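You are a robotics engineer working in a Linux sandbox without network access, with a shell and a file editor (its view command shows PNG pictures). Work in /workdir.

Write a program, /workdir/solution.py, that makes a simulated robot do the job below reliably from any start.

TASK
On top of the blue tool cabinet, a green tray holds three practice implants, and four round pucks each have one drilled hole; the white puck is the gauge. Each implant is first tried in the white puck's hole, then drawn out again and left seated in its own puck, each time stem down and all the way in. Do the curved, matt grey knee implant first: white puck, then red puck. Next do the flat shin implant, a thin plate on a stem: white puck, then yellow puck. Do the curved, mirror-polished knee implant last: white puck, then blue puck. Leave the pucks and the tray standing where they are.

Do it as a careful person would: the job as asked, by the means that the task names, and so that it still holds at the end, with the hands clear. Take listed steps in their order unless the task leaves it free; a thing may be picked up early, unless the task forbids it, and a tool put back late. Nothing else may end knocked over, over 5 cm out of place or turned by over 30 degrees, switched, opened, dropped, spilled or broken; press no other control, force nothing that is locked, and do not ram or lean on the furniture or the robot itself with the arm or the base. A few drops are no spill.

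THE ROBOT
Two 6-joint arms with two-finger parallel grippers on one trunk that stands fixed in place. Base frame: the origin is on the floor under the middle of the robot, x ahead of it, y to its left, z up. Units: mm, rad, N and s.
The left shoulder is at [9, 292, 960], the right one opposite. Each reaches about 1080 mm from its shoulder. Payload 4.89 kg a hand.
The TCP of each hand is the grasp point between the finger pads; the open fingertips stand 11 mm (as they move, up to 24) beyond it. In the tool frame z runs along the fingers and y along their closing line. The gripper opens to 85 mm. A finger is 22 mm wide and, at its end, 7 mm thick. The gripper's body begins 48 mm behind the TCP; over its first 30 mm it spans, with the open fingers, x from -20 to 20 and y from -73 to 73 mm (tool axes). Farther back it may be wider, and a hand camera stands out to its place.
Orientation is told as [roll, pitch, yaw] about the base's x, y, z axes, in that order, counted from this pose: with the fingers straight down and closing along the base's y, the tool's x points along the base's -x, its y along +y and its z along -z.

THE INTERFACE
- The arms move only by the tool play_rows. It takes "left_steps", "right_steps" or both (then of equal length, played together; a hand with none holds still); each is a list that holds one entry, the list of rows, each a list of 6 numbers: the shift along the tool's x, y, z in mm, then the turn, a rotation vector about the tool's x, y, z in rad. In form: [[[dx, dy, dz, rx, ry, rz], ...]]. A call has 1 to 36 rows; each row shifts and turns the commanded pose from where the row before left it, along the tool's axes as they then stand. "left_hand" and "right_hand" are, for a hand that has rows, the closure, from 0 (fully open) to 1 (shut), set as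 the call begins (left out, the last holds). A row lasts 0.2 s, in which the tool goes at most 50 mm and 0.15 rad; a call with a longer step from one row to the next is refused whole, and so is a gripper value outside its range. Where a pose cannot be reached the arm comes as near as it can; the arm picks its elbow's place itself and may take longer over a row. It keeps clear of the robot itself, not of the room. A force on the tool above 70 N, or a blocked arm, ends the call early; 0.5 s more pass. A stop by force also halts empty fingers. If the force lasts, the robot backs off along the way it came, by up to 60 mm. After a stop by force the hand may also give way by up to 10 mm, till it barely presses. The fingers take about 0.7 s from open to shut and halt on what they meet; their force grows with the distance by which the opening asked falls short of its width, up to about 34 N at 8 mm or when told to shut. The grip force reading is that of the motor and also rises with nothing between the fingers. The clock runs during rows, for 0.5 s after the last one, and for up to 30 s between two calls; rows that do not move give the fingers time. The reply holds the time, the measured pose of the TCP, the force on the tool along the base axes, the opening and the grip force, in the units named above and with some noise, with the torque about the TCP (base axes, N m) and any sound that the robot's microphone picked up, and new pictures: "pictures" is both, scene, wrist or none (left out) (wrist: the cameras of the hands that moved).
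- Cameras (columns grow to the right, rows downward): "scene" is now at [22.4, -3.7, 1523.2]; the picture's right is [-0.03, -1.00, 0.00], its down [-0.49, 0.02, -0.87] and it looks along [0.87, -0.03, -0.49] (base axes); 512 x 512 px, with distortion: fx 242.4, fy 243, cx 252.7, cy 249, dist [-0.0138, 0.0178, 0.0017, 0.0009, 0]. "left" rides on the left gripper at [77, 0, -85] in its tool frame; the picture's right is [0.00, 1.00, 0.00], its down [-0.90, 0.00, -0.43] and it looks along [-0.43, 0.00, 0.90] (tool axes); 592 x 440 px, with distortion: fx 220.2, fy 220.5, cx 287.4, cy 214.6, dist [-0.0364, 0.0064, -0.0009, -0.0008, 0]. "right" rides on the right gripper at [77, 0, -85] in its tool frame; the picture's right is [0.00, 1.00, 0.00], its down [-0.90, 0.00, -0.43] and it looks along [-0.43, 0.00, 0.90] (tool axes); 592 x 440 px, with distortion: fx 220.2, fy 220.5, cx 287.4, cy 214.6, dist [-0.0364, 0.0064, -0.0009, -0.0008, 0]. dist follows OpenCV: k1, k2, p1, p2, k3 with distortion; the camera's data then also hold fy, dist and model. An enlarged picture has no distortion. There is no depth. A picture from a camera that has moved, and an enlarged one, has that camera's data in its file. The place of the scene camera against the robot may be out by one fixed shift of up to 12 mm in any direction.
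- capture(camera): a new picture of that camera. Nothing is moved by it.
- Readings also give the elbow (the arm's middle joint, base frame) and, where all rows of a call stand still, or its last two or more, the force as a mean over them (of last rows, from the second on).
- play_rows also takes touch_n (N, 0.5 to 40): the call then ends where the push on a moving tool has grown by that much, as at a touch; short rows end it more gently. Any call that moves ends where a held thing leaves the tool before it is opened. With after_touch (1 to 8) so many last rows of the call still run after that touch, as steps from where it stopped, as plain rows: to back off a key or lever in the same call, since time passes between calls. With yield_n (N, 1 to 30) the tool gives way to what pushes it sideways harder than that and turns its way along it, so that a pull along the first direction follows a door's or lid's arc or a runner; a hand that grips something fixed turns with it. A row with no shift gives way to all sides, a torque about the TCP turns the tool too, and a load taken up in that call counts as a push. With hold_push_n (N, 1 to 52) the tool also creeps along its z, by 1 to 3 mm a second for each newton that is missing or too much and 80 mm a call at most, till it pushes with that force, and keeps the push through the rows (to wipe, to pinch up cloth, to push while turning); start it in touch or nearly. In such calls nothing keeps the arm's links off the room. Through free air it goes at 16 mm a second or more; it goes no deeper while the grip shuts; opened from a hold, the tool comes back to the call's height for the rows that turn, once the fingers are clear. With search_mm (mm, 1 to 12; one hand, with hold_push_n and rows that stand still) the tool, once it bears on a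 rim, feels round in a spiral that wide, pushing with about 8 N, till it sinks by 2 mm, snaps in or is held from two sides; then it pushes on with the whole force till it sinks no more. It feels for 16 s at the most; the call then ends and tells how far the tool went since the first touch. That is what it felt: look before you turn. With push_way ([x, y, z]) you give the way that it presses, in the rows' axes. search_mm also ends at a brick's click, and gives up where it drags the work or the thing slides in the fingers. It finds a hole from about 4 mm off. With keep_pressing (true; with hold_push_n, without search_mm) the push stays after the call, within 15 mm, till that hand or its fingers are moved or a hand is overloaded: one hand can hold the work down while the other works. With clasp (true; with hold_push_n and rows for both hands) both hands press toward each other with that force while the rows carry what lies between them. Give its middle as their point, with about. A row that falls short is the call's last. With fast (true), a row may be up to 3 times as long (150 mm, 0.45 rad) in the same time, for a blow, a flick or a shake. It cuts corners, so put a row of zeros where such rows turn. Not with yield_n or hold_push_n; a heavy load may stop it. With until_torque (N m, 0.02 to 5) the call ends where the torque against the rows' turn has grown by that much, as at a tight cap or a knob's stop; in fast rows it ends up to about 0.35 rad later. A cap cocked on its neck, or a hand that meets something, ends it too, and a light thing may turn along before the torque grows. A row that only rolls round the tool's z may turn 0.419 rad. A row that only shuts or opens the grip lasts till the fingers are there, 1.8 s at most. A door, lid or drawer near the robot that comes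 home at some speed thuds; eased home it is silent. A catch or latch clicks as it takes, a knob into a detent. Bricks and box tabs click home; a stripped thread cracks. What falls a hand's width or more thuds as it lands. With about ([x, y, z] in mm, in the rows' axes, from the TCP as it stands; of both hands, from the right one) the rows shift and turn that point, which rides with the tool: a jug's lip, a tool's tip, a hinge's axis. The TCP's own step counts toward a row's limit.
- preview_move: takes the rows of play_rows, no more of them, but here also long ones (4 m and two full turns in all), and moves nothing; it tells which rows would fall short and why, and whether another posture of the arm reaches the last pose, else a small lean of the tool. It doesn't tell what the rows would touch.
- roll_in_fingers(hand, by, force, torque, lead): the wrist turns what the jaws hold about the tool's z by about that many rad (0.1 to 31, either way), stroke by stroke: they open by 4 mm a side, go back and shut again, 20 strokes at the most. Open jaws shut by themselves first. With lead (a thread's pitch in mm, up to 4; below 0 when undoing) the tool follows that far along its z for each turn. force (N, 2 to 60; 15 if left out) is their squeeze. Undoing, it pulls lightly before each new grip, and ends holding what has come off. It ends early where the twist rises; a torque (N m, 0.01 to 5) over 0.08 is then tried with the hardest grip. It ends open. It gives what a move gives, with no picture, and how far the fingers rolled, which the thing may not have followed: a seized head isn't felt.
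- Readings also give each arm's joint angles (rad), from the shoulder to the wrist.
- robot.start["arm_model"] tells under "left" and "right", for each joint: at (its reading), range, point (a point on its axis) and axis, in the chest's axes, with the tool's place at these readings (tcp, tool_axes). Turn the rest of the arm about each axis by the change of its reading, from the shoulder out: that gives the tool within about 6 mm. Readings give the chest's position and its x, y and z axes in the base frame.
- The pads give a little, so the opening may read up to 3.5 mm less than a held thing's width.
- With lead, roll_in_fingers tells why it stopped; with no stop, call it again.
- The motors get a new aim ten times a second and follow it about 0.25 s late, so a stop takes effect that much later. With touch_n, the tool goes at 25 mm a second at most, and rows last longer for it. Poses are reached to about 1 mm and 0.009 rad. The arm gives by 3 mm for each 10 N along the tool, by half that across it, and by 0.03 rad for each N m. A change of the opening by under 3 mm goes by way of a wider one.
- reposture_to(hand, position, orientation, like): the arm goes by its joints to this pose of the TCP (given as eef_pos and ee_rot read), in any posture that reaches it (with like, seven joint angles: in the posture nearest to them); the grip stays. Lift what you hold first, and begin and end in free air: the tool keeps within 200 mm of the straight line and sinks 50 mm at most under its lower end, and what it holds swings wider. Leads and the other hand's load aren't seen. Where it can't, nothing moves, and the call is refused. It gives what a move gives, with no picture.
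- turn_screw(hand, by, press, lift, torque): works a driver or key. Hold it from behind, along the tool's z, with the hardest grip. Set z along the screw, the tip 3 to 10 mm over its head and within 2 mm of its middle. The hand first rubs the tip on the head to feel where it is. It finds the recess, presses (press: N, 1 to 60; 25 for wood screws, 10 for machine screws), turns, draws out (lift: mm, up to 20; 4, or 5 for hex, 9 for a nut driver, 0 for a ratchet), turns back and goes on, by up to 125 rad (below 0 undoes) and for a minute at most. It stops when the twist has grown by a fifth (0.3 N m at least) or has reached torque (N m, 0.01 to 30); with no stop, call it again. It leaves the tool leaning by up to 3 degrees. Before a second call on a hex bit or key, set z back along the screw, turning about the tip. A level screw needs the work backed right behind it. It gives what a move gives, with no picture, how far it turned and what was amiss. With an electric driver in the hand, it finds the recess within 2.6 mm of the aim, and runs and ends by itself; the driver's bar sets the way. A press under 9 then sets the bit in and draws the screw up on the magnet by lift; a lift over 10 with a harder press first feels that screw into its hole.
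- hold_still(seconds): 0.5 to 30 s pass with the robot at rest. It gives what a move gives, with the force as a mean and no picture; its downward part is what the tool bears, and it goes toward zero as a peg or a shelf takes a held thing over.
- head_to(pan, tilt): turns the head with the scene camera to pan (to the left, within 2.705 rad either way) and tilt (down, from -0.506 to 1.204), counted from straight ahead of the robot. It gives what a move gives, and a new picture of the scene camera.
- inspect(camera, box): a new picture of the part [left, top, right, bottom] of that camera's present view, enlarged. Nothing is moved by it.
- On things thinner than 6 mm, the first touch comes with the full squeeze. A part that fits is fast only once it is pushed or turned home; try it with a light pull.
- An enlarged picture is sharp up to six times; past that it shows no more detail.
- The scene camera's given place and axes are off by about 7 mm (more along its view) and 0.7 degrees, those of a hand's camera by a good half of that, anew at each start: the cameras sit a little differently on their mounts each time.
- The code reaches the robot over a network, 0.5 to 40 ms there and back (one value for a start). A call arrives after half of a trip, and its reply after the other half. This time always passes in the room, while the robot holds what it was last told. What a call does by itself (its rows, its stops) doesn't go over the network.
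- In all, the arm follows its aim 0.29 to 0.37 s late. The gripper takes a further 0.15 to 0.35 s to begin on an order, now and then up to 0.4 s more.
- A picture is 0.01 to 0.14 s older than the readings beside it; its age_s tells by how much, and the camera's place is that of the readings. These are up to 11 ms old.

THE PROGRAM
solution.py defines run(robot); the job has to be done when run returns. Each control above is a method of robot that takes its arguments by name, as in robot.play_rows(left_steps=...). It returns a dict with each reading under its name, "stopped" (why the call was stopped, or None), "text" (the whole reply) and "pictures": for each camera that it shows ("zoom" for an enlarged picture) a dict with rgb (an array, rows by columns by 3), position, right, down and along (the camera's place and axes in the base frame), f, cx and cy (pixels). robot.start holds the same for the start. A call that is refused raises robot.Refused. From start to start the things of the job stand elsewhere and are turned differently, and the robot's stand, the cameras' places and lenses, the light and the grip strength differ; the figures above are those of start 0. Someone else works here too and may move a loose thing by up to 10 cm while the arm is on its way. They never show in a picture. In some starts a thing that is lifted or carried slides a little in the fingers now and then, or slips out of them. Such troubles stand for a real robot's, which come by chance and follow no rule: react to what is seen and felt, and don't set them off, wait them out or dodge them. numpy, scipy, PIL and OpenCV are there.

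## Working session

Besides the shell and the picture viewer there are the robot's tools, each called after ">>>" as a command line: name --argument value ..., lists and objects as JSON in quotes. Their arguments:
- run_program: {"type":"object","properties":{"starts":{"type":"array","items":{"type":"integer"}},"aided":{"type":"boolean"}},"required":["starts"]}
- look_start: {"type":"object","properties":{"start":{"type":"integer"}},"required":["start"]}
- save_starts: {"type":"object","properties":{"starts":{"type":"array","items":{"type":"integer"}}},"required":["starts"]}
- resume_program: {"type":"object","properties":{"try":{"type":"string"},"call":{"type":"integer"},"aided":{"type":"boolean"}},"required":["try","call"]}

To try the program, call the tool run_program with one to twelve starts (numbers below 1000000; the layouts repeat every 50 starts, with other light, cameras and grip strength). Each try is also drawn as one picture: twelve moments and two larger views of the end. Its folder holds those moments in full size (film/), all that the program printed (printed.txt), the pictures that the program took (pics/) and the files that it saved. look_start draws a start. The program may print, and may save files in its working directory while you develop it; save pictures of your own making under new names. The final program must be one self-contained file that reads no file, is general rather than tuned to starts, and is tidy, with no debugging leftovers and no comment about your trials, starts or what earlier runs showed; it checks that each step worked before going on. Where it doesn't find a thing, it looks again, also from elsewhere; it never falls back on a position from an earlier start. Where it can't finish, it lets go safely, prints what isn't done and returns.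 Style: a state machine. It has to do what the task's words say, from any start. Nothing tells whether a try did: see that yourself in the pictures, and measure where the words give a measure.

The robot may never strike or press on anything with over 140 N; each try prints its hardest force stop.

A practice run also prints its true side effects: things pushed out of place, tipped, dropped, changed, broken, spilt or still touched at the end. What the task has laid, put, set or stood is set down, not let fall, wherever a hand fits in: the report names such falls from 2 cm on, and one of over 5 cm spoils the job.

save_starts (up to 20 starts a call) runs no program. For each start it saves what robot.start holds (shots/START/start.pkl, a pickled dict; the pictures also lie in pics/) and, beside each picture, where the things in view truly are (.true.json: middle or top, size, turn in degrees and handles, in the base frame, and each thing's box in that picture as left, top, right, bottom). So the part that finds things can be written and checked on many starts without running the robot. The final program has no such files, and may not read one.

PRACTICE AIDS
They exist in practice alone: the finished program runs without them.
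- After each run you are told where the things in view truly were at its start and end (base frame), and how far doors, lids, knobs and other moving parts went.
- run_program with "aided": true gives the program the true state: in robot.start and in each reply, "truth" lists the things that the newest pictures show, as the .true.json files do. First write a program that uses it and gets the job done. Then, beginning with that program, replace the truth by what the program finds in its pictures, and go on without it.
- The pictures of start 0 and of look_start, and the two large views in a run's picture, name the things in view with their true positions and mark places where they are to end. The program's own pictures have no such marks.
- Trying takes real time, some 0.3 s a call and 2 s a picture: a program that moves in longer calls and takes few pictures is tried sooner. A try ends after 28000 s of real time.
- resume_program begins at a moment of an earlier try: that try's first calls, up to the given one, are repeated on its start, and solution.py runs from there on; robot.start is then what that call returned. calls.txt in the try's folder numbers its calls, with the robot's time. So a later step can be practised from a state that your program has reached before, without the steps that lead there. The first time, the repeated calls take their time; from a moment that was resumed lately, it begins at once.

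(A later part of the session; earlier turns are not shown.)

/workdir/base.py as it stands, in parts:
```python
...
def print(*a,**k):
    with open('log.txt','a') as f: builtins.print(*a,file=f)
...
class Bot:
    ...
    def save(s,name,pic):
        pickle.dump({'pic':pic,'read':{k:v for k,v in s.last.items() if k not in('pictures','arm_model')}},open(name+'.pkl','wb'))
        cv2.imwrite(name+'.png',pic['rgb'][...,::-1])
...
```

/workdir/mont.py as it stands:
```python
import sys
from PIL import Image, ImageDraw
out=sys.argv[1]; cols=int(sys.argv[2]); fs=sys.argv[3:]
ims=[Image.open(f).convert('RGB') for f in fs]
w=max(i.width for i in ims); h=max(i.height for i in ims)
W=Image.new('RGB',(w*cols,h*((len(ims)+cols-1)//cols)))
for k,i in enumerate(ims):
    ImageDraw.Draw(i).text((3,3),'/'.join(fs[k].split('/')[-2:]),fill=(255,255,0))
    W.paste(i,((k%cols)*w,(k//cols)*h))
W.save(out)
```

>>> run_program --starts '[30,31,32,33,34,35,36,37,38,39,40,41]'

```text
start 30: the program ran to its end; ended at 268 s after 187 calls; force stops 0; side effects: none; picture: runs/027_start30/film.png
truly, at the start (base frame, mm): matt knee implant middle [578.0, -198.0, 1007.0], turned 90.0 degrees; white puck socket top [594.0, 145.0, 980.0], turned 145.0 degrees; red puck socket top [818.0, -104.0, 980.0], turned -174.0 degrees; flat shin implant middle [664.0, -113.0, 994.0], turned 90.0 degrees; yellow puck socket top [787.0, 23.0, 980.0], turned -8.0 degrees; polished knee implant middle [578.0, -28.0, 1007.0], turned 90.0 degrees; blue puck socket top [753.0, 220.0, 980.0], turned -93.0 degrees; carrier puck middle [594.0, 145.0, 983.0], turned 145.0 degrees; socket tray middle [620.0, -113.0, 977.0], turned 90.0 degrees
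truly, at the end (base frame, mm): matt knee implant middle [818.0, -103.0, 1019.0], turned 120.0 degrees; white puck socket top [594.0, 145.0, 980.0], turned 145.0 degrees; red puck socket top [818.0, -104.0, 980.0], turned -174.0 degrees; flat shin implant middle [787.0, 26.0, 1006.0], turned 140.0 degrees; yellow puck socket top [787.0, 24.0, 980.0], turned -8.0 degrees; polished knee implant middle [755.0, 220.0, 1019.0], turned 80.0 degrees; blue puck socket top [753.0, 220.0, 980.0], turned -93.0 degrees; big spanner middle [480.0, -590.0, 885.0], turned -178.0 degrees
truly, parts that move: top tool cabinet drawer slides from 0 (shut) to 375 (open) mm: 0 at the start, 0 to 0 on the way, 0 at the end; second tool cabinet drawer slides from 0 (shut) to 375 (open) mm: 0 at the start, 0 to 0 on the way, 0 at the end; third tool cabinet drawer slides from 0 (shut) to 375 (open) mm: 0 at the start, 0 to 0 on the way, 0 at the end; socket switch turns from -7 (shut) to 7 (open) degrees: -7 at the start, -7 to -7 on the way, -7 at the end; second socket switch turns from -7 (shut) to 7 (open) degrees: 7 at the start, 7 to 7 on the way, 7 at the end
The matt knee is seated in the white puck.
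The matt knee is seated in the red puck.
The shin is seated in the white puck.
The shin is seated in the yellow puck.
The polished knee is seated in the white puck.
The polished knee is seated in the blue puck.

start 31: the program ran to its end; ended at 279 s after 190 calls; force stops 0; side effects: none; picture: runs/027_start31/film.png
truly, at the start (base frame, mm): matt knee implant middle [592.0, -235.0, 1007.0], turned 90.0 degrees; white puck socket top [489.0, 139.0, 980.0], turned 148.0 degrees; red puck socket top [813.0, -219.0, 980.0], turned 169.0 degrees; flat shin implant middle [678.0, -150.0, 994.0], turned 90.0 degrees; yellow puck socket top [824.0, 30.0, 980.0], turned 90.0 degrees; polished knee implant middle [592.0, -65.0, 1007.0], turned 90.0 degrees; blue puck socket top [765.0, 200.0, 980.0], turned 119.0 degrees; carrier puck middle [489.0, 139.0, 983.0], turned 148.0 degrees; carrier puck middle [765.0, 200.0, 983.0], turned 119.0 degrees; top tool cabinet drawer middle [560.0, 0.0, 863.0], slid to 0.0 (shut 0.0, open 375.0); carrier puck middle [824.0, 30.0, 983.0], turned 90.0 degrees; socket tray middle [634.0, -150.0, 977.0], turned 90.0 degrees
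truly, at the end (base frame, mm): matt knee implant middle [813.0, -219.0, 1019.0], turned 120.0 degrees; white puck socket top [487.0, 139.0, 980.0], turned 148.0 degrees; red puck socket top [813.0, -218.0, 980.0], turned 169.0 degrees; flat shin implant middle [825.0, 29.0, 1006.0], turned 42.0 degrees; yellow puck socket top [825.0, 30.0, 980.0], turned 90.0 degrees; polished knee implant middle [765.0, 200.0, 1019.0], turned 90.0 degrees; blue puck socket top [765.0, 200.0, 980.0], turned 119.0 degrees; big spanner middle [430.0, -590.0, 885.0], turned -178.0 degrees
truly, parts that move: top tool cabinet drawer slides from 0 (shut) to 375 (open) mm: 0 at the start, 0 to 0 on the way, 0 at the end; second tool cabinet drawer slides from 0 (shut) to 375 (open) mm: 0 at the start, 0 to 0 on the way, 0 at the end; third tool cabinet drawer slides from 0 (shut) to 375 (open) mm: 0 at the start, 0 to 0 on the way, 0 at the end; socket switch turns from -7 (shut) to 7 (open) degrees: -7 at the start, -7 to -7 on the way, -7 at the end; second socket switch turns from -7 (shut) to 7 (open) degrees: 7 at the start, 7 to 7 on the way, 7 at the end
The matt knee is seated in the white puck.
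The matt knee is seated in the red puck.
The shin is seated in the white puck.
The shin is seated in the yellow puck.
The polished knee is seated in the white puck.
The polished knee is seated in the blue puck.

start 32: the program ran to its end; ended at 293 s after 201 calls; force stops 0; side effects: none; picture: runs/027_start32/film.png
truly, at the start (base frame, mm): matt knee implant middle [578.0, -143.0, 1007.0], turned 90.0 degrees; white puck socket top [552.0, 239.0, 980.0], turned -171.0 degrees; red puck socket top [863.0, -64.0, 980.0], turned 36.0 degrees; flat shin implant middle [664.0, -58.0, 994.0], turned 90.0 degrees; yellow puck socket top [796.0, 138.0, 980.0], turned -4.0 degrees; polished knee implant middle [578.0, 27.0, 1007.0], turned 90.0 degrees; blue puck socket top [729.0, 321.0, 980.0], turned 34.0 degrees; carrier puck middle [552.0, 239.0, 983.0], turned -171.0 degrees; carrier puck middle [729.0, 321.0, 983.0], turned 34.0 degrees; socket tray middle [620.0, -58.0, 977.0], turned 90.0 degrees; carrier puck middle [796.0, 138.0, 983.0], turned -4.0 degrees
truly, at the end (base frame, mm): matt knee implant middle [863.0, -65.0, 1019.0], turned 110.0 degrees; white puck socket top [551.0, 239.0, 980.0], turned -171.0 degrees; red puck socket top [863.0, -65.0, 980.0], turned 36.0 degrees; flat shin implant middle [796.0, 139.0, 1006.0], turned 149.0 degrees; yellow puck socket top [796.0, 138.0, 980.0], turned -4.0 degrees; polished knee implant middle [729.0, 320.0, 1019.0], turned 90.0 degrees; blue puck socket top [729.0, 320.0, 980.0], turned 34.0 degrees; big spanner middle [480.0, -540.0, 885.0], turned -178.0 degrees; carrier puck middle [551.0, 239.0, 983.0], turned -171.0 degrees
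truly, parts that move: top tool cabinet drawer slides from 0 (shut) to 375 (open) mm: 0 at the start, 0 to 0 on the way, 0 at the end; second tool cabinet drawer slides from 0 (shut) to 375 (open) mm: 0 at the start, 0 to 0 on the way, 0 at the end; third tool cabinet drawer slides from 0 (shut) to 375 (open) mm: 0 at the start, 0 to 0 on the way, 0 at the end
The matt knee is seated in the white puck.
The matt knee is seated in the red puck.
The shin is seated in the white puck.
The shin is seated in the yellow puck.
The polished knee is seated in the white puck.
The polished knee is seated in the blue puck.

start 33: the program ran to its end; ended at 251 s after 183 calls; force stops 0; side effects: none; picture: runs/027_start33/film.png
truly, at the start (base frame, mm): matt knee implant middle [598.0, -235.0, 1007.0], turned 90.0 degrees; white puck socket top [593.0, 96.0, 980.0], turned -142.0 degrees; red puck socket top [851.0, -210.0, 980.0], turned 161.0 degrees; flat shin implant middle [684.0, -150.0, 994.0], turned 90.0 degrees; yellow puck socket top [842.0, -34.0, 980.0], turned 45.0 degrees; polished knee implant middle [598.0, -65.0, 1007.0], turned 90.0 degrees; blue puck socket top [752.0, 208.0, 980.0], turned 112.0 degrees; carrier puck middle [593.0, 96.0, 983.0], turned -142.0 degrees; socket tray middle [640.0, -150.0, 977.0], turned 90.0 degrees; carrier puck middle [752.0, 208.0, 983.0], turned 112.0 degrees; top tool cabinet drawer middle [660.0, 0.0, 863.0], slid to 0.0 (shut 0.0, open 375.0)
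truly, at the end (base frame, mm): matt knee implant middle [851.0, -210.0, 1019.0], turned 120.0 degrees; white puck socket top [591.0, 96.0, 980.0], turned -142.0 degrees; red puck socket top [851.0, -210.0, 980.0], turned 161.0 degrees; flat shin implant middle [842.0, -36.0, 1006.0], turned 41.0 degrees; yellow puck socket top [841.0, -34.0, 980.0], turned 45.0 degrees; polished knee implant middle [753.0, 209.0, 1019.0], turned 89.0 degrees; blue puck socket top [752.0, 208.0, 980.0], turned 111.0 degrees
truly, parts that move: top tool cabinet drawer slides from 0 (shut) to 375 (open) mm: 0 at the start, 0 to 0 on the way, 0 at the end; second tool cabinet drawer slides from 0 (shut) to 375 (open) mm: 0 at the start, 0 to 0 on the way, 0 at the end; third tool cabinet drawer slides from 0 (shut) to 375 (open) mm: 0 at the start, 0 to 0 on the way, 0 at the end; socket switch turns from -7 (shut) to 7 (open) degrees: -7 at the start, -7 to -7 on the way, -7 at the end; second socket switch turns from -7 (shut) to 7 (open) degrees: 7 at the start, 7 to 7 on the way, 7 at the end
The matt knee is seated in the white puck.
The matt knee is seated in the red puck.
The shin is seated in the white puck.
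The shin is seated in the yellow puck.
The polished knee is seated in the white puck.
The polished knee is seated in the blue puck.

start 34: the program ran to its end; ended at 599 s after 326 calls; force stops 0; side effects: none; picture: runs/027_start34/film.png
truly, at the start (base frame, mm): matt knee implant middle [597.0, -185.0, 1007.0], turned 90.0 degrees; white puck socket top [497.0, 183.0, 980.0], turned -95.0 degrees; red puck socket top [826.0, -164.0, 980.0], turned -96.0 degrees; flat shin implant middle [683.0, -100.0, 994.0], turned 90.0 degrees; yellow puck socket top [829.0, 80.0, 980.0], turned 90.0 degrees; polished knee implant middle [597.0, -15.0, 1007.0], turned 90.0 degrees; blue puck socket top [721.0, 330.0, 980.0], turned 92.0 degrees; carrier puck middle [497.0, 183.0, 983.0], turned -95.0 degrees; carrier puck middle [721.0, 330.0, 983.0], turned 92.0 degrees; socket tray middle [639.0, -100.0, 977.0], turned 90.0 degrees; top tool cabinet drawer middle [560.0, 50.0, 863.0], slid to 0.0 (shut 0.0, open 375.0)
truly, at the end (base frame, mm): matt knee implant middle [826.0, -165.0, 1019.0], turned 120.0 degrees; white puck socket top [492.0, 185.0, 980.0], turned -95.0 degrees; red puck socket top [825.0, -164.0, 980.0], turned -96.0 degrees; flat shin implant middle [829.0, 80.0, 1006.0], turned 140.0 degrees; yellow puck socket top [829.0, 80.0, 980.0], turned 90.0 degrees; polished knee implant middle [542.0, 401.0, 952.0], turned -133.0 degrees; blue puck socket top [721.0, 330.0, 980.0], turned 92.0 degrees; big spanner middle [430.0, -540.0, 885.0], turned -178.0 degrees
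truly, parts that move: top tool cabinet drawer slides from 0 (shut) to 375 (open) mm: 0 at the start, 0 to 0 on the way, 0 at the end; second tool cabinet drawer slides from 0 (shut) to 375 (open) mm: 0 at the start, 0 to 0 on the way, 0 at the end; third tool cabinet drawer slides from 0 (shut) to 375 (open) mm: 0 at the start, 0 to 0 on the way, 0 at the end; socket switch turns from -7 (shut) to 7 (open) degrees: -7 at the start, -7 to -7 on the way, -7 at the end; second socket switch turns from -7 (shut) to 7 (open) degrees: 7 at the start, 7 to 7 on the way, 7 at the end
The matt knee is seated in the white puck.
The matt knee is seated in the red puck.
The shin is seated in the white puck.
The shin is seated in the yellow puck.
carry: the polished knee has left the fingers
carry: the polished knee has left the fingers
release: the polished knee is not seen seated in the white puck
The polished knee is seated in the white puck.
carry: the polished knee has left the fingers
search: the polished knee is not to be found
search: the polished knee is not to be found
Not done: the polished knee into the blue puck.

start 35: the program ran to its end; ended at 301 s after 208 calls; force stops 0; side effects: none; picture: runs/027_start35/film.png
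truly, at the start (base frame, mm): matt knee implant middle [569.0, -285.0, 1007.0], turned 90.0 degrees; white puck socket top [512.0, 80.0, 980.0], turned 165.0 degrees; red puck socket top [829.0, -167.0, 980.0], turned 168.0 degrees; flat shin implant middle [655.0, -200.0, 994.0], turned 90.0 degrees; yellow puck socket top [806.0, -35.0, 980.0], turned 25.0 degrees; polished knee implant middle [569.0, -115.0, 1007.0], turned 90.0 degrees; blue puck socket top [731.0, 208.0, 980.0], turned -27.0 degrees; socket tray middle [611.0, -200.0, 977.0], turned 90.0 degrees; carrier puck middle [512.0, 80.0, 983.0], turned 165.0 degrees; top tool cabinet drawer middle [560.0, -50.0, 863.0], slid to 0.0 (shut 0.0, open 375.0); carrier puck middle [829.0, -167.0, 983.0], turned 168.0 degrees
truly, at the end (base frame, mm): matt knee implant middle [828.0, -167.0, 1019.0], turned 120.0 degrees; white puck socket top [510.0, 79.0, 980.0], turned 165.0 degrees; red puck socket top [829.0, -167.0, 980.0], turned 168.0 degrees; flat shin implant middle [807.0, -36.0, 1006.0], turned 42.0 degrees; yellow puck socket top [806.0, -35.0, 980.0], turned 25.0 degrees; polished knee implant middle [731.0, 208.0, 1019.0], turned 89.0 degrees; blue puck socket top [731.0, 208.0, 980.0], turned -27.0 degrees; big spanner middle [430.0, -640.0, 885.0], turned -178.0 degrees
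truly, parts that move: top tool cabinet drawer slides from 0 (shut) to 375 (open) mm: 0 at the start, 0 to 0 on the way, 0 at the end; second tool cabinet drawer slides from 0 (shut) to 375 (open) mm: 0 at the start, 0 to 0 on the way, 0 at the end; third tool cabinet drawer slides from 0 (shut) to 375 (open) mm: 0 at the start, 0 to 0 on the way, 0 at the end; socket switch turns from -7 (shut) to 7 (open) degrees: -7 at the start, -7 to -7 on the way, -7 at the end; second socket switch turns from -7 (shut) to 7 (open) degrees: 7 at the start, 7 to 7 on the way, 7 at the end
The matt knee is seated in the white puck.
The matt knee is seated in the red puck.
The shin is seated in the white puck.
The shin is seated in the yellow puck.
The polished knee is seated in the white puck.
The polished knee is seated in the blue puck.

start 36: the program ran to its end; ended at 285 s after 206 calls; force stops 0; side effects: none; picture: runs/027_start36/film.png
truly, at the start (base frame, mm): matt knee implant middle [611.0, -235.0, 1007.0], turned 90.0 degrees; white puck socket top [588.0, 148.0, 980.0], turned 137.0 degrees; red puck socket top [868.0, -115.0, 980.0], turned 3.0 degrees; flat shin implant middle [697.0, -150.0, 994.0], turned 90.0 degrees; yellow puck socket top [833.0, 21.0, 980.0], turned 124.0 degrees; polished knee implant middle [611.0, -65.0, 1007.0], turned 90.0 degrees; blue puck socket top [775.0, 184.0, 980.0], turned -27.0 degrees; carrier puck middle [588.0, 148.0, 983.0], turned 137.0 degrees; socket tray middle [653.0, -150.0, 977.0], turned 90.0 degrees; carrier puck middle [775.0, 184.0, 983.0], turned -27.0 degrees; top tool cabinet drawer middle [610.0, 0.0, 863.0], slid to 0.0 (shut 0.0, open 375.0); carrier puck middle [833.0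, 21.0, 983.0], turned 124.0 degrees
truly, at the end (base frame, mm): matt knee implant middle [867.0, -116.0, 1019.0], turned 120.0 degrees; white puck socket top [586.0, 147.0, 980.0], turned 137.0 degrees; red puck socket top [867.0, -115.0, 980.0], turned 3.0 degrees; flat shin implant middle [833.0, 18.0, 1006.0], turned 32.0 degrees; yellow puck socket top [832.0, 20.0, 980.0], turned 124.0 degrees; polished knee implant middle [775.0, 184.0, 1019.0], turned 80.0 degrees; blue puck socket top [775.0, 184.0, 980.0], turned -27.0 degrees; big spanner middle [480.0, -590.0, 885.0], turned -178.0 degrees
truly, parts that move: top tool cabinet drawer slides from 0 (shut) to 375 (open) mm: 0 at the start, 0 to 0 on the way, 0 at the end; second tool cabinet drawer slides from 0 (shut) to 375 (open) mm: 0 at the start, 0 to 0 on the way, 0 at the end; third tool cabinet drawer slides from 0 (shut) to 375 (open) mm: 0 at the start, 0 to 0 on the way, 0 at the end; socket switch turns from -7 (shut) to 7 (open) degrees: -7 at the start, -7 to -7 on the way, -7 at the end; second socket switch turns from -7 (shut) to 7 (open) degrees: 7 at the start, 7 to 7 on the way, 7 at the end
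The matt knee is seated in the white puck.
The matt knee is seated in the red puck.
The shin is seated in the white puck.
The shin is seated in the yellow puck.
The polished knee is seated in the white puck.
The polished knee is seated in the blue puck.

start 37: the program ran to its end; ended at 309 s after 212 calls; force stops 0; side effects: none; picture: runs/027_start37/film.png
truly, at the start (base frame, mm): matt knee implant middle [602.0, -185.0, 1007.0], turned 90.0 degrees; white puck socket top [613.0, 180.0, 980.0], turned -121.0 degrees; red puck socket top [872.0, -45.0, 980.0], turned 15.0 degrees; flat shin implant middle [688.0, -100.0, 994.0], turned 90.0 degrees; yellow puck socket top [834.0, 80.0, 980.0], turned 90.0 degrees; polished knee implant middle [602.0, -15.0, 1007.0], turned 90.0 degrees; blue puck socket top [753.0, 330.0, 980.0], turned -164.0 degrees; socket tray middle [644.0, -100.0, 977.0], turned 90.0 degrees; carrier puck middle [613.0, 180.0, 983.0], turned -121.0 degrees; carrier puck middle [753.0, 330.0, 983.0], turned -164.0 degrees
truly, at the end (base frame, mm): matt knee implant middle [874.0, -45.0, 1019.0], turned 110.0 degrees; white puck socket top [612.0, 183.0, 980.0], turned -121.0 degrees; red puck socket top [873.0, -45.0, 980.0], turned 14.0 degrees; flat shin implant middle [833.0, 82.0, 1006.0], turned 150.0 degrees; yellow puck socket top [834.0, 80.0, 980.0], turned 90.0 degrees; polished knee implant middle [755.0, 330.0, 1019.0], turned 80.0 degrees; blue puck socket top [753.0, 330.0, 980.0], turned -164.0 degrees
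truly, parts that move: top tool cabinet drawer slides from 0 (shut) to 375 (open) mm: 0 at the start, 0 to 0 on the way, 0 at the end; second tool cabinet drawer slides from 0 (shut) to 375 (open) mm: 0 at the start, 0 to 0 on the way, 0 at the end; third tool cabinet drawer slides from 0 (shut) to 375 (open) mm: 0 at the start, 0 to 0 on the way, 0 at the end; socket switch turns from -7 (shut) to 7 (open) degrees: -7 at the start, -7 to -7 on the way, -7 at the end; second socket switch turns from -7 (shut) to 7 (open) degrees: 7 at the start, 7 to 7 on the way, 7 at the end
The matt knee is seated in the white puck.
The matt knee is seated in the red puck.
The shin is seated in the white puck.
The shin is seated in the yellow puck.
The polished knee is seated in the white puck.
lift: the polished knee has left the fingers
The polished knee is seated in the blue puck.

start 38: the program ran to its end; ended at 261 s after 187 calls; force stops 0; side effects: none; picture: runs/027_start38/film.png
truly, at the start (base frame, mm): matt knee implant middle [528.0, -263.0, 1007.0], turned 90.0 degrees; white puck socket top [586.0, 126.0, 980.0], turned -170.0 degrees; red puck socket top [772.0, -224.0, 980.0], turned -38.0 degrees; flat shin implant middle [614.0, -178.0, 994.0], turned 90.0 degrees; yellow puck socket top [760.0, 2.0, 980.0], turned 90.0 degrees; polished knee implant middle [528.0, -93.0, 1007.0], turned 90.0 degrees; blue puck socket top [735.0, 171.0, 980.0], turned -148.0 degrees; carrier puck middle [586.0, 126.0, 983.0], turned -170.0 degrees; socket tray middle [570.0, -178.0, 977.0], turned 90.0 degrees; carrier puck middle [735.0, 171.0, 983.0], turned -148.0 degrees; carrier puck middle [772.0, -224.0, 983.0], turned -38.0 degrees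; top tool cabinet drawer middle [560.0, 0.0, 863.0], slid to 0.0 (shut 0.0, open 375.0); carrier puck middle [760.0, 2.0, 983.0], turned 90.0 degrees
truly, at the end (base frame, mm): matt knee implant middle [773.0, -223.0, 1019.0], turned 120.0 degrees; white puck socket top [586.0, 128.0, 980.0], turned -170.0 degrees; red puck socket top [772.0, -224.0, 980.0], turned -38.0 degrees; flat shin implant middle [759.0, 3.0, 1006.0], turned 140.0 degrees; yellow puck socket top [760.0, 2.0, 980.0], turned 90.0 degrees; polished knee implant middle [735.0, 171.0, 1019.0], turned 80.0 degrees; blue puck socket top [735.0, 171.0, 980.0], turned -148.0 degrees; big spanner middle [430.0, -590.0, 885.0], turned -178.0 degrees
truly, parts that move: top tool cabinet drawer slides from 0 (shut) to 375 (open) mm: 0 at the start, 0 to 0 on the way, 0 at the end; second tool cabinet drawer slides from 0 (shut) to 375 (open) mm: 0 at the start, 0 to 0 on the way, 0 at the end; third tool cabinet drawer slides from 0 (shut) to 375 (open) mm: 0 at the start, 0 to 0 on the way, 0 at the end
The matt knee is seated in the white puck.
The matt knee is seated in the red puck.
The shin is seated in the white puck.
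The shin is seated in the yellow puck.
The polished knee is seated in the white puck.
The polished knee is seated in the blue puck.

start 39: the program ran to its end; ended at 370 s after 236 calls; force stops 0; side effects: none; picture: runs/027_start39/film.png
truly, at the start (base frame, mm): matt knee implant middle [628.0, -287.0, 1007.0], turned 90.0 degrees; white puck socket top [599.0, 95.0, 980.0], turned 161.0 degrees; red puck socket top [908.0, -160.0, 980.0], turned -78.0 degrees; flat shin implant middle [714.0, -202.0, 994.0], turned 90.0 degrees; yellow puck socket top [837.0, -11.0, 980.0], turned 43.0 degrees; polished knee implant middle [628.0, -117.0, 1007.0], turned 90.0 degrees; blue puck socket top [762.0, 215.0, 980.0], turned 111.0 degrees; carrier puck middle [599.0, 95.0, 983.0], turned 161.0 degrees; carrier puck middle [762.0, 215.0, 983.0], turned 111.0 degrees; socket tray middle [670.0, -202.0, 977.0], turned 90.0 degrees; top tool cabinet drawer middle [660.0, 0.0, 863.0], slid to 0.0 (shut 0.0, open 375.0); carrier puck middle [837.0, -11.0, 983.0], turned 43.0 degrees
truly, at the end (base frame, mm): matt knee implant middle [907.0, -160.0, 1019.0], turned 110.0 degrees; white puck socket top [597.0, 96.0, 980.0], turned 161.0 degrees; red puck socket top [908.0, -160.0, 980.0], turned -78.0 degrees; flat shin implant middle [837.0, -13.0, 1006.0], turned 42.0 degrees; yellow puck socket top [837.0, -11.0, 980.0], turned 43.0 degrees; polished knee implant middle [761.0, 215.0, 1019.0], turned 90.0 degrees; blue puck socket top [761.0, 215.0, 980.0], turned 111.0 degrees
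truly, parts that move: top tool cabinet drawer slides from 0 (shut) to 375 (open) mm: 0 at the start, 0 to 0 on the way, 0 at the end; second tool cabinet drawer slides from 0 (shut) to 375 (open) mm: 0 at the start, 0 to 0 on the way, 0 at the end; third tool cabinet drawer slides from 0 (shut) to 375 (open) mm: 0 at the start, 0 to 0 on the way, 0 at the end; socket switch turns from -7 (shut) to 7 (open) degrees: -7 at the start, -7 to -7 on the way, -7 at the end
The matt knee is seated in the white puck.
lift: the matt knee has left the fingers
The matt knee is seated in the red puck.
The shin is seated in the white puck.
The shin is seated in the yellow puck.
The polished knee is seated in the white puck.
lift: the polished knee has left the fingers
The polished knee is seated in the blue puck.

start 40: the program ran to its end; ended at 274 s after 188 calls; force stops 0; side effects: none; picture: runs/027_start40/film.png
truly, at the start (base frame, mm): matt knee implant middle [578.0, -323.0, 1007.0], turned 90.0 degrees; white puck socket top [542.0, 41.0, 980.0], turned 48.0 degrees; red puck socket top [809.0, -277.0, 980.0], turned 97.0 degrees; flat shin implant middle [664.0, -238.0, 994.0], turned 90.0 degrees; yellow puck socket top [808.0, -134.0, 980.0], turned 166.0 degrees; polished knee implant middle [578.0, -153.0, 1007.0], turned 90.0 degrees; blue puck socket top [776.0, 125.0, 980.0], turned -93.0 degrees; carrier puck middle [542.0, 41.0, 983.0], turned 48.0 degrees; carrier puck middle [776.0, 125.0, 983.0], turned -93.0 degrees; top tool cabinet drawer middle [610.0, -50.0, 863.0], slid to 0.0 (shut 0.0, open 375.0); socket tray middle [620.0, -238.0, 977.0], turned 90.0 degrees
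truly, at the end (base frame, mm): matt knee implant middle [809.0, -276.0, 1019.0], turned 110.0 degrees; white puck socket top [542.0, 41.0, 980.0], turned 48.0 degrees; red puck socket top [809.0, -277.0, 980.0], turned 97.0 degrees; flat shin implant middle [809.0, -135.0, 1006.0], turned 31.0 degrees; yellow puck socket top [808.0, -134.0, 980.0], turned 166.0 degrees; polished knee implant middle [776.0, 125.0, 1019.0], turned 80.0 degrees; blue puck socket top [776.0, 125.0, 980.0], turned -93.0 degrees
truly, parts that move: top tool cabinet drawer slides from 0 (shut) to 375 (open) mm: 0 at the start, 0 to 0 on the way, 0 at the end; second tool cabinet drawer slides from 0 (shut) to 375 (open) mm: 0 at the start, 0 to 0 on the way, 0 at the end; third tool cabinet drawer slides from 0 (shut) to 375 (open) mm: 0 at the start, 0 to 0 on the way, 0 at the end; socket switch turns from -7 (shut) to 7 (open) degrees: -7 at the start, -7 to -7 on the way, -7 at the end
The matt knee is seated in the white puck.
The matt knee is seated in the red puck.
The shin is seated in the white puck.
The shin is seated in the yellow puck.
The polished knee is seated in the white puck.
The polished knee is seated in the blue puck.

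start 41: the program ran to its end; ended at 280 s after 187 calls; force stops 0; side effects: none; picture: runs/027_start41/film.png
truly, at the start (base frame, mm): matt knee implant middle [528.0, -155.0, 1007.0], turned 90.0 degrees; white puck socket top [492.0, 231.0, 980.0], turned -50.0 degrees; red puck socket top [788.0, -118.0, 980.0], turned 5.0 degrees; flat shin implant middle [614.0, -70.0, 994.0], turned 90.0 degrees; yellow puck socket top [740.0, 146.0, 980.0], turned 155.0 degrees; polished knee implant middle [528.0, 15.0, 1007.0], turned 90.0 degrees; blue puck socket top [690.0, 317.0, 980.0], turned 87.0 degrees; carrier puck middle [492.0, 231.0, 983.0], turned -50.0 degrees; carrier puck middle [690.0, 317.0, 983.0], turned 87.0 degrees; socket tray middle [570.0, -70.0, 977.0], turned 90.0 degrees; carrier puck middle [740.0, 146.0, 983.0], turned 155.0 degrees; top tool cabinet drawer middle [560.0, 50.0, 863.0], slid to 0.0 (shut 0.0, open 375.0)
truly, at the end (base frame, mm): matt knee implant middle [789.0, -117.0, 1019.0], turned 130.0 degrees; white puck socket top [490.0, 230.0, 980.0], turned -50.0 degrees; red puck socket top [788.0, -118.0, 980.0], turned 5.0 degrees; flat shin implant middle [740.0, 148.0, 1006.0], turned 140.0 degrees; yellow puck socket top [740.0, 146.0, 980.0], turned 155.0 degrees; polished knee implant middle [690.0, 317.0, 1019.0], turned 80.0 degrees; blue puck socket top [690.0, 317.0, 980.0], turned 87.0 degrees; big spanner middle [430.0, -540.0, 885.0], turned -178.0 degrees; carrier puck middle [490.0, 230.0, 983.0], turned -50.0 degrees
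truly, parts that move: top tool cabinet drawer slides from 0 (shut) to 375 (open) mm: 0 at the start, 0 to 0 on the way, 0 at the end; second tool cabinet drawer slides from 0 (shut) to 375 (open) mm: 0 at the start, 0 to 0 on the way, 0 at the end; third tool cabinet drawer slides from 0 (shut) to 375 (open) mm: 0 at the start, 0 to 0 on the way, 0 at the end; socket switch turns from -7 (shut) to 7 (open) degrees: -7 at the start, -7 to -7 on the way, -7 at the end; second socket switch turns from -7 (shut) to 7 (open) degrees: 7 at the start, 7 to 7 on the way, 7 at the end
The matt knee is seated in the white puck.
The matt knee is seated in the red puck.
The shin is seated in the white puck.
The shin is seated in the yellow puck.
The polished knee is seated in the white puck.
The polished knee is seated in the blue puck.
```

```bash
cd /workdir && md5sum solution.py sol_v7_final.py && wc solution.py && ls runs | tail -15 && cat runs/027_start34/printed.txt
```

```text
08679741e54ff348256b40866d3e41ba  solution.py
08679741e54ff348256b40866d3e41ba  sol_v7_final.py
 1757 10724 90811 solution.py
026_start423
026_start424
026_start428
027_start30
027_start31
027_start32
027_start33
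027_start34
027_start35
027_start36
027_start37
027_start38
027_start39
027_start40
027_start41
The matt knee is seated in the white puck.
The matt knee is seated in the red puck.
The shin is seated in the white puck.
The shin is seated in the yellow puck.
carry: the polished knee has left the fingers
carry: the polished knee has left the fingers
release: the polished knee is not seen seated in the white puck
The polished knee is seated in the white puck.
carry: the polished knee has left the fingers
search: the polished knee is not to be found
search: the polished knee is not to be found
Not done: the polished knee into the blue puck.
```

View /workdir/runs/027_start34/film.png

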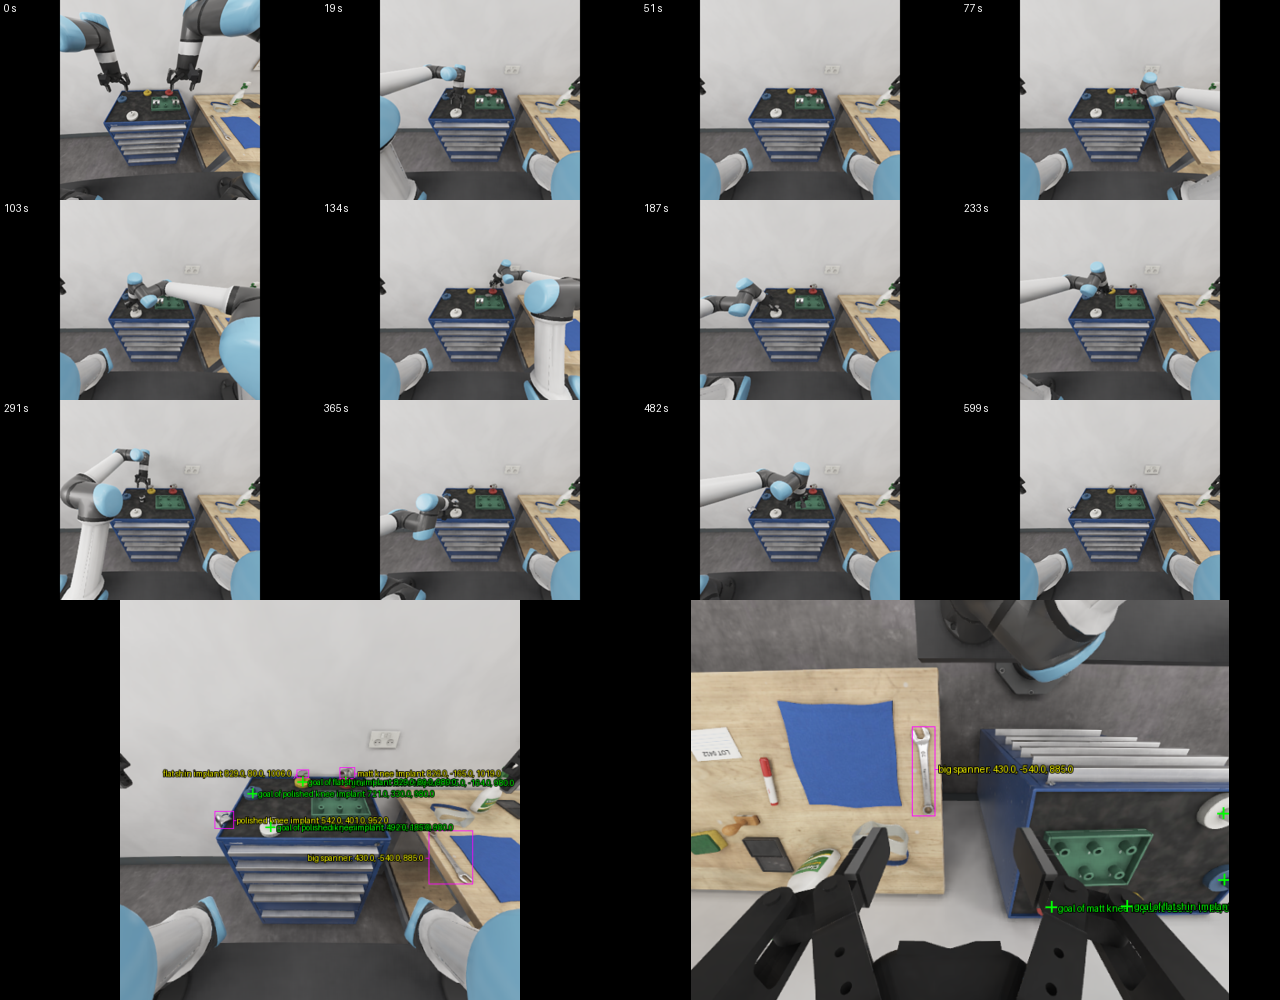

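```bash
cd /workdir && ls runs/027_start34 runs/027_start34/film; ls runs/027_start34/pics | wc -l; ls runs/027_start34/pics | grep png | tail -50 | tr '\n' ' '; echo; wc -l runs/027_start34/calls.txt; ls src; wc -l src/*
```

```text
runs/027_start34:
calls.txt
film
film.png
pics
printed.txt
solution.py

runs/027_start34/film:
00_0s.png
01_19s.png
02_51s.png
03_77s.png
04_103s.png
05_134s.png
06_187s.png
07_233s.png
08_291s.png
09_365s.png
10_482s.png
11_599s.png
254
245_zoom.png 247_zoom.png 248_zoom.png 250_zoom.png 253_zoom.png 254_zoom.png 258_zoom.png 261_zoom.png 264_left.png 266_zoom.png 269_zoom.png 271_zoom.png 274_zoom.png 280_zoom.png 285_left.png 287_left.png 289_zoom.png 291_zoom.png 294_zoom.png 296_zoom.png 298_zoom.png 300_zoom.png 304_right.png 307_zoom.png 309_zoom.png 311_zoom.png 313_zoom.png 315_zoom.png 318_zoom.png 320_left.png 323_right.png 326_left.png 329_left.png 332_left.png 334_zoom.png 336_zoom.png 338_zoom.png 340_zoom.png 342_zoom.png 344_zoom.png 348_right.png 351_zoom.png 353_zoom.png 355_zoom.png 357_zoom.png 359_zoom.png 362_zoom.png 364_left.png 367_right.png 370_left.png 
326 runs/027_start34/calls.txt
a_geom.py
b_arm.py
c_view.py
d_solid.py
e_fit.py
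f_find.py
g_plan.py
h_job.py
   88 src/a_geom.py
  159 src/b_arm.py
   95 src/c_view.py
  185 src/d_solid.py
   88 src/e_fit.py
  207 src/f_find.py
  290 src/g_plan.py
  674 src/h_job.py
 1786 total
```

```bash
cd /workdir && python - <<'E'
from PIL import Image
im=Image.open('runs/027_start34/film/11_599s.png'); print(im.size)
w,h=im.size
im.crop((int(w*.18),int(h*.42),int(w*.5),int(h*.66))).resize((960,720),Image.LANCZOS).save('tmp_end34.png')
E
python mont.py tmp_m34.png 4 runs/027_start34/pics/{285_left,287_left,289_zoom,291_zoom,294_zoom,296_zoom,298_zoom,300_zoom,320_left,326_left,329_left,332_left}.png; sed -n 215,260p runs/027_start34/calls.txt | cut -c1-200
```

```text
(640, 400)
215 366.1 s play_rows
216 366.2 s inspect
217 366.4 s inspect
218 367.4 s play_rows
219 368.4 s play_rows
220 372.7 s play_rows
221 372.7 s inspect
222 374.1 s play_rows
223 375.8 s play_rows
224 375.8 s inspect
225 377.1 s play_rows
226 379.9 s play_rows
227 379.9 s capture
228 382.4 s play_rows
229 382.5 s inspect
230 385.5 s play_rows
231 385.6 s inspect
232 390.1 s play_rows
233 390.1 s inspect
234 394.3 s play_rows
235 398.9 s play_rows
236 398.9 s inspect
237 403.2 s play_rows
238 404.2 s play_rows
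239 406.2 s play_rows
240 408.1 s play_rows
241 408.1 s inspect
242 411.3 s play_rows
243 413.1 s play_rows
244 414.7 s play_rows
245 417.4 s play_rows
246 417.4 s capture
247 420.3 s play_rows
248 420.3 s capture
249 423.5 s play_rows
250 423.5 s inspect
251 426.6 s play_rows
252 426.6 s inspect
253 431.1 s play_rows
254 431.1 s inspect
255 437.2 s play_rows
256 437.2 s inspect
257 440.3 s play_rows
258 440.3 s inspect
259 444.8 s play_rows
260 444.9 s inspect
```

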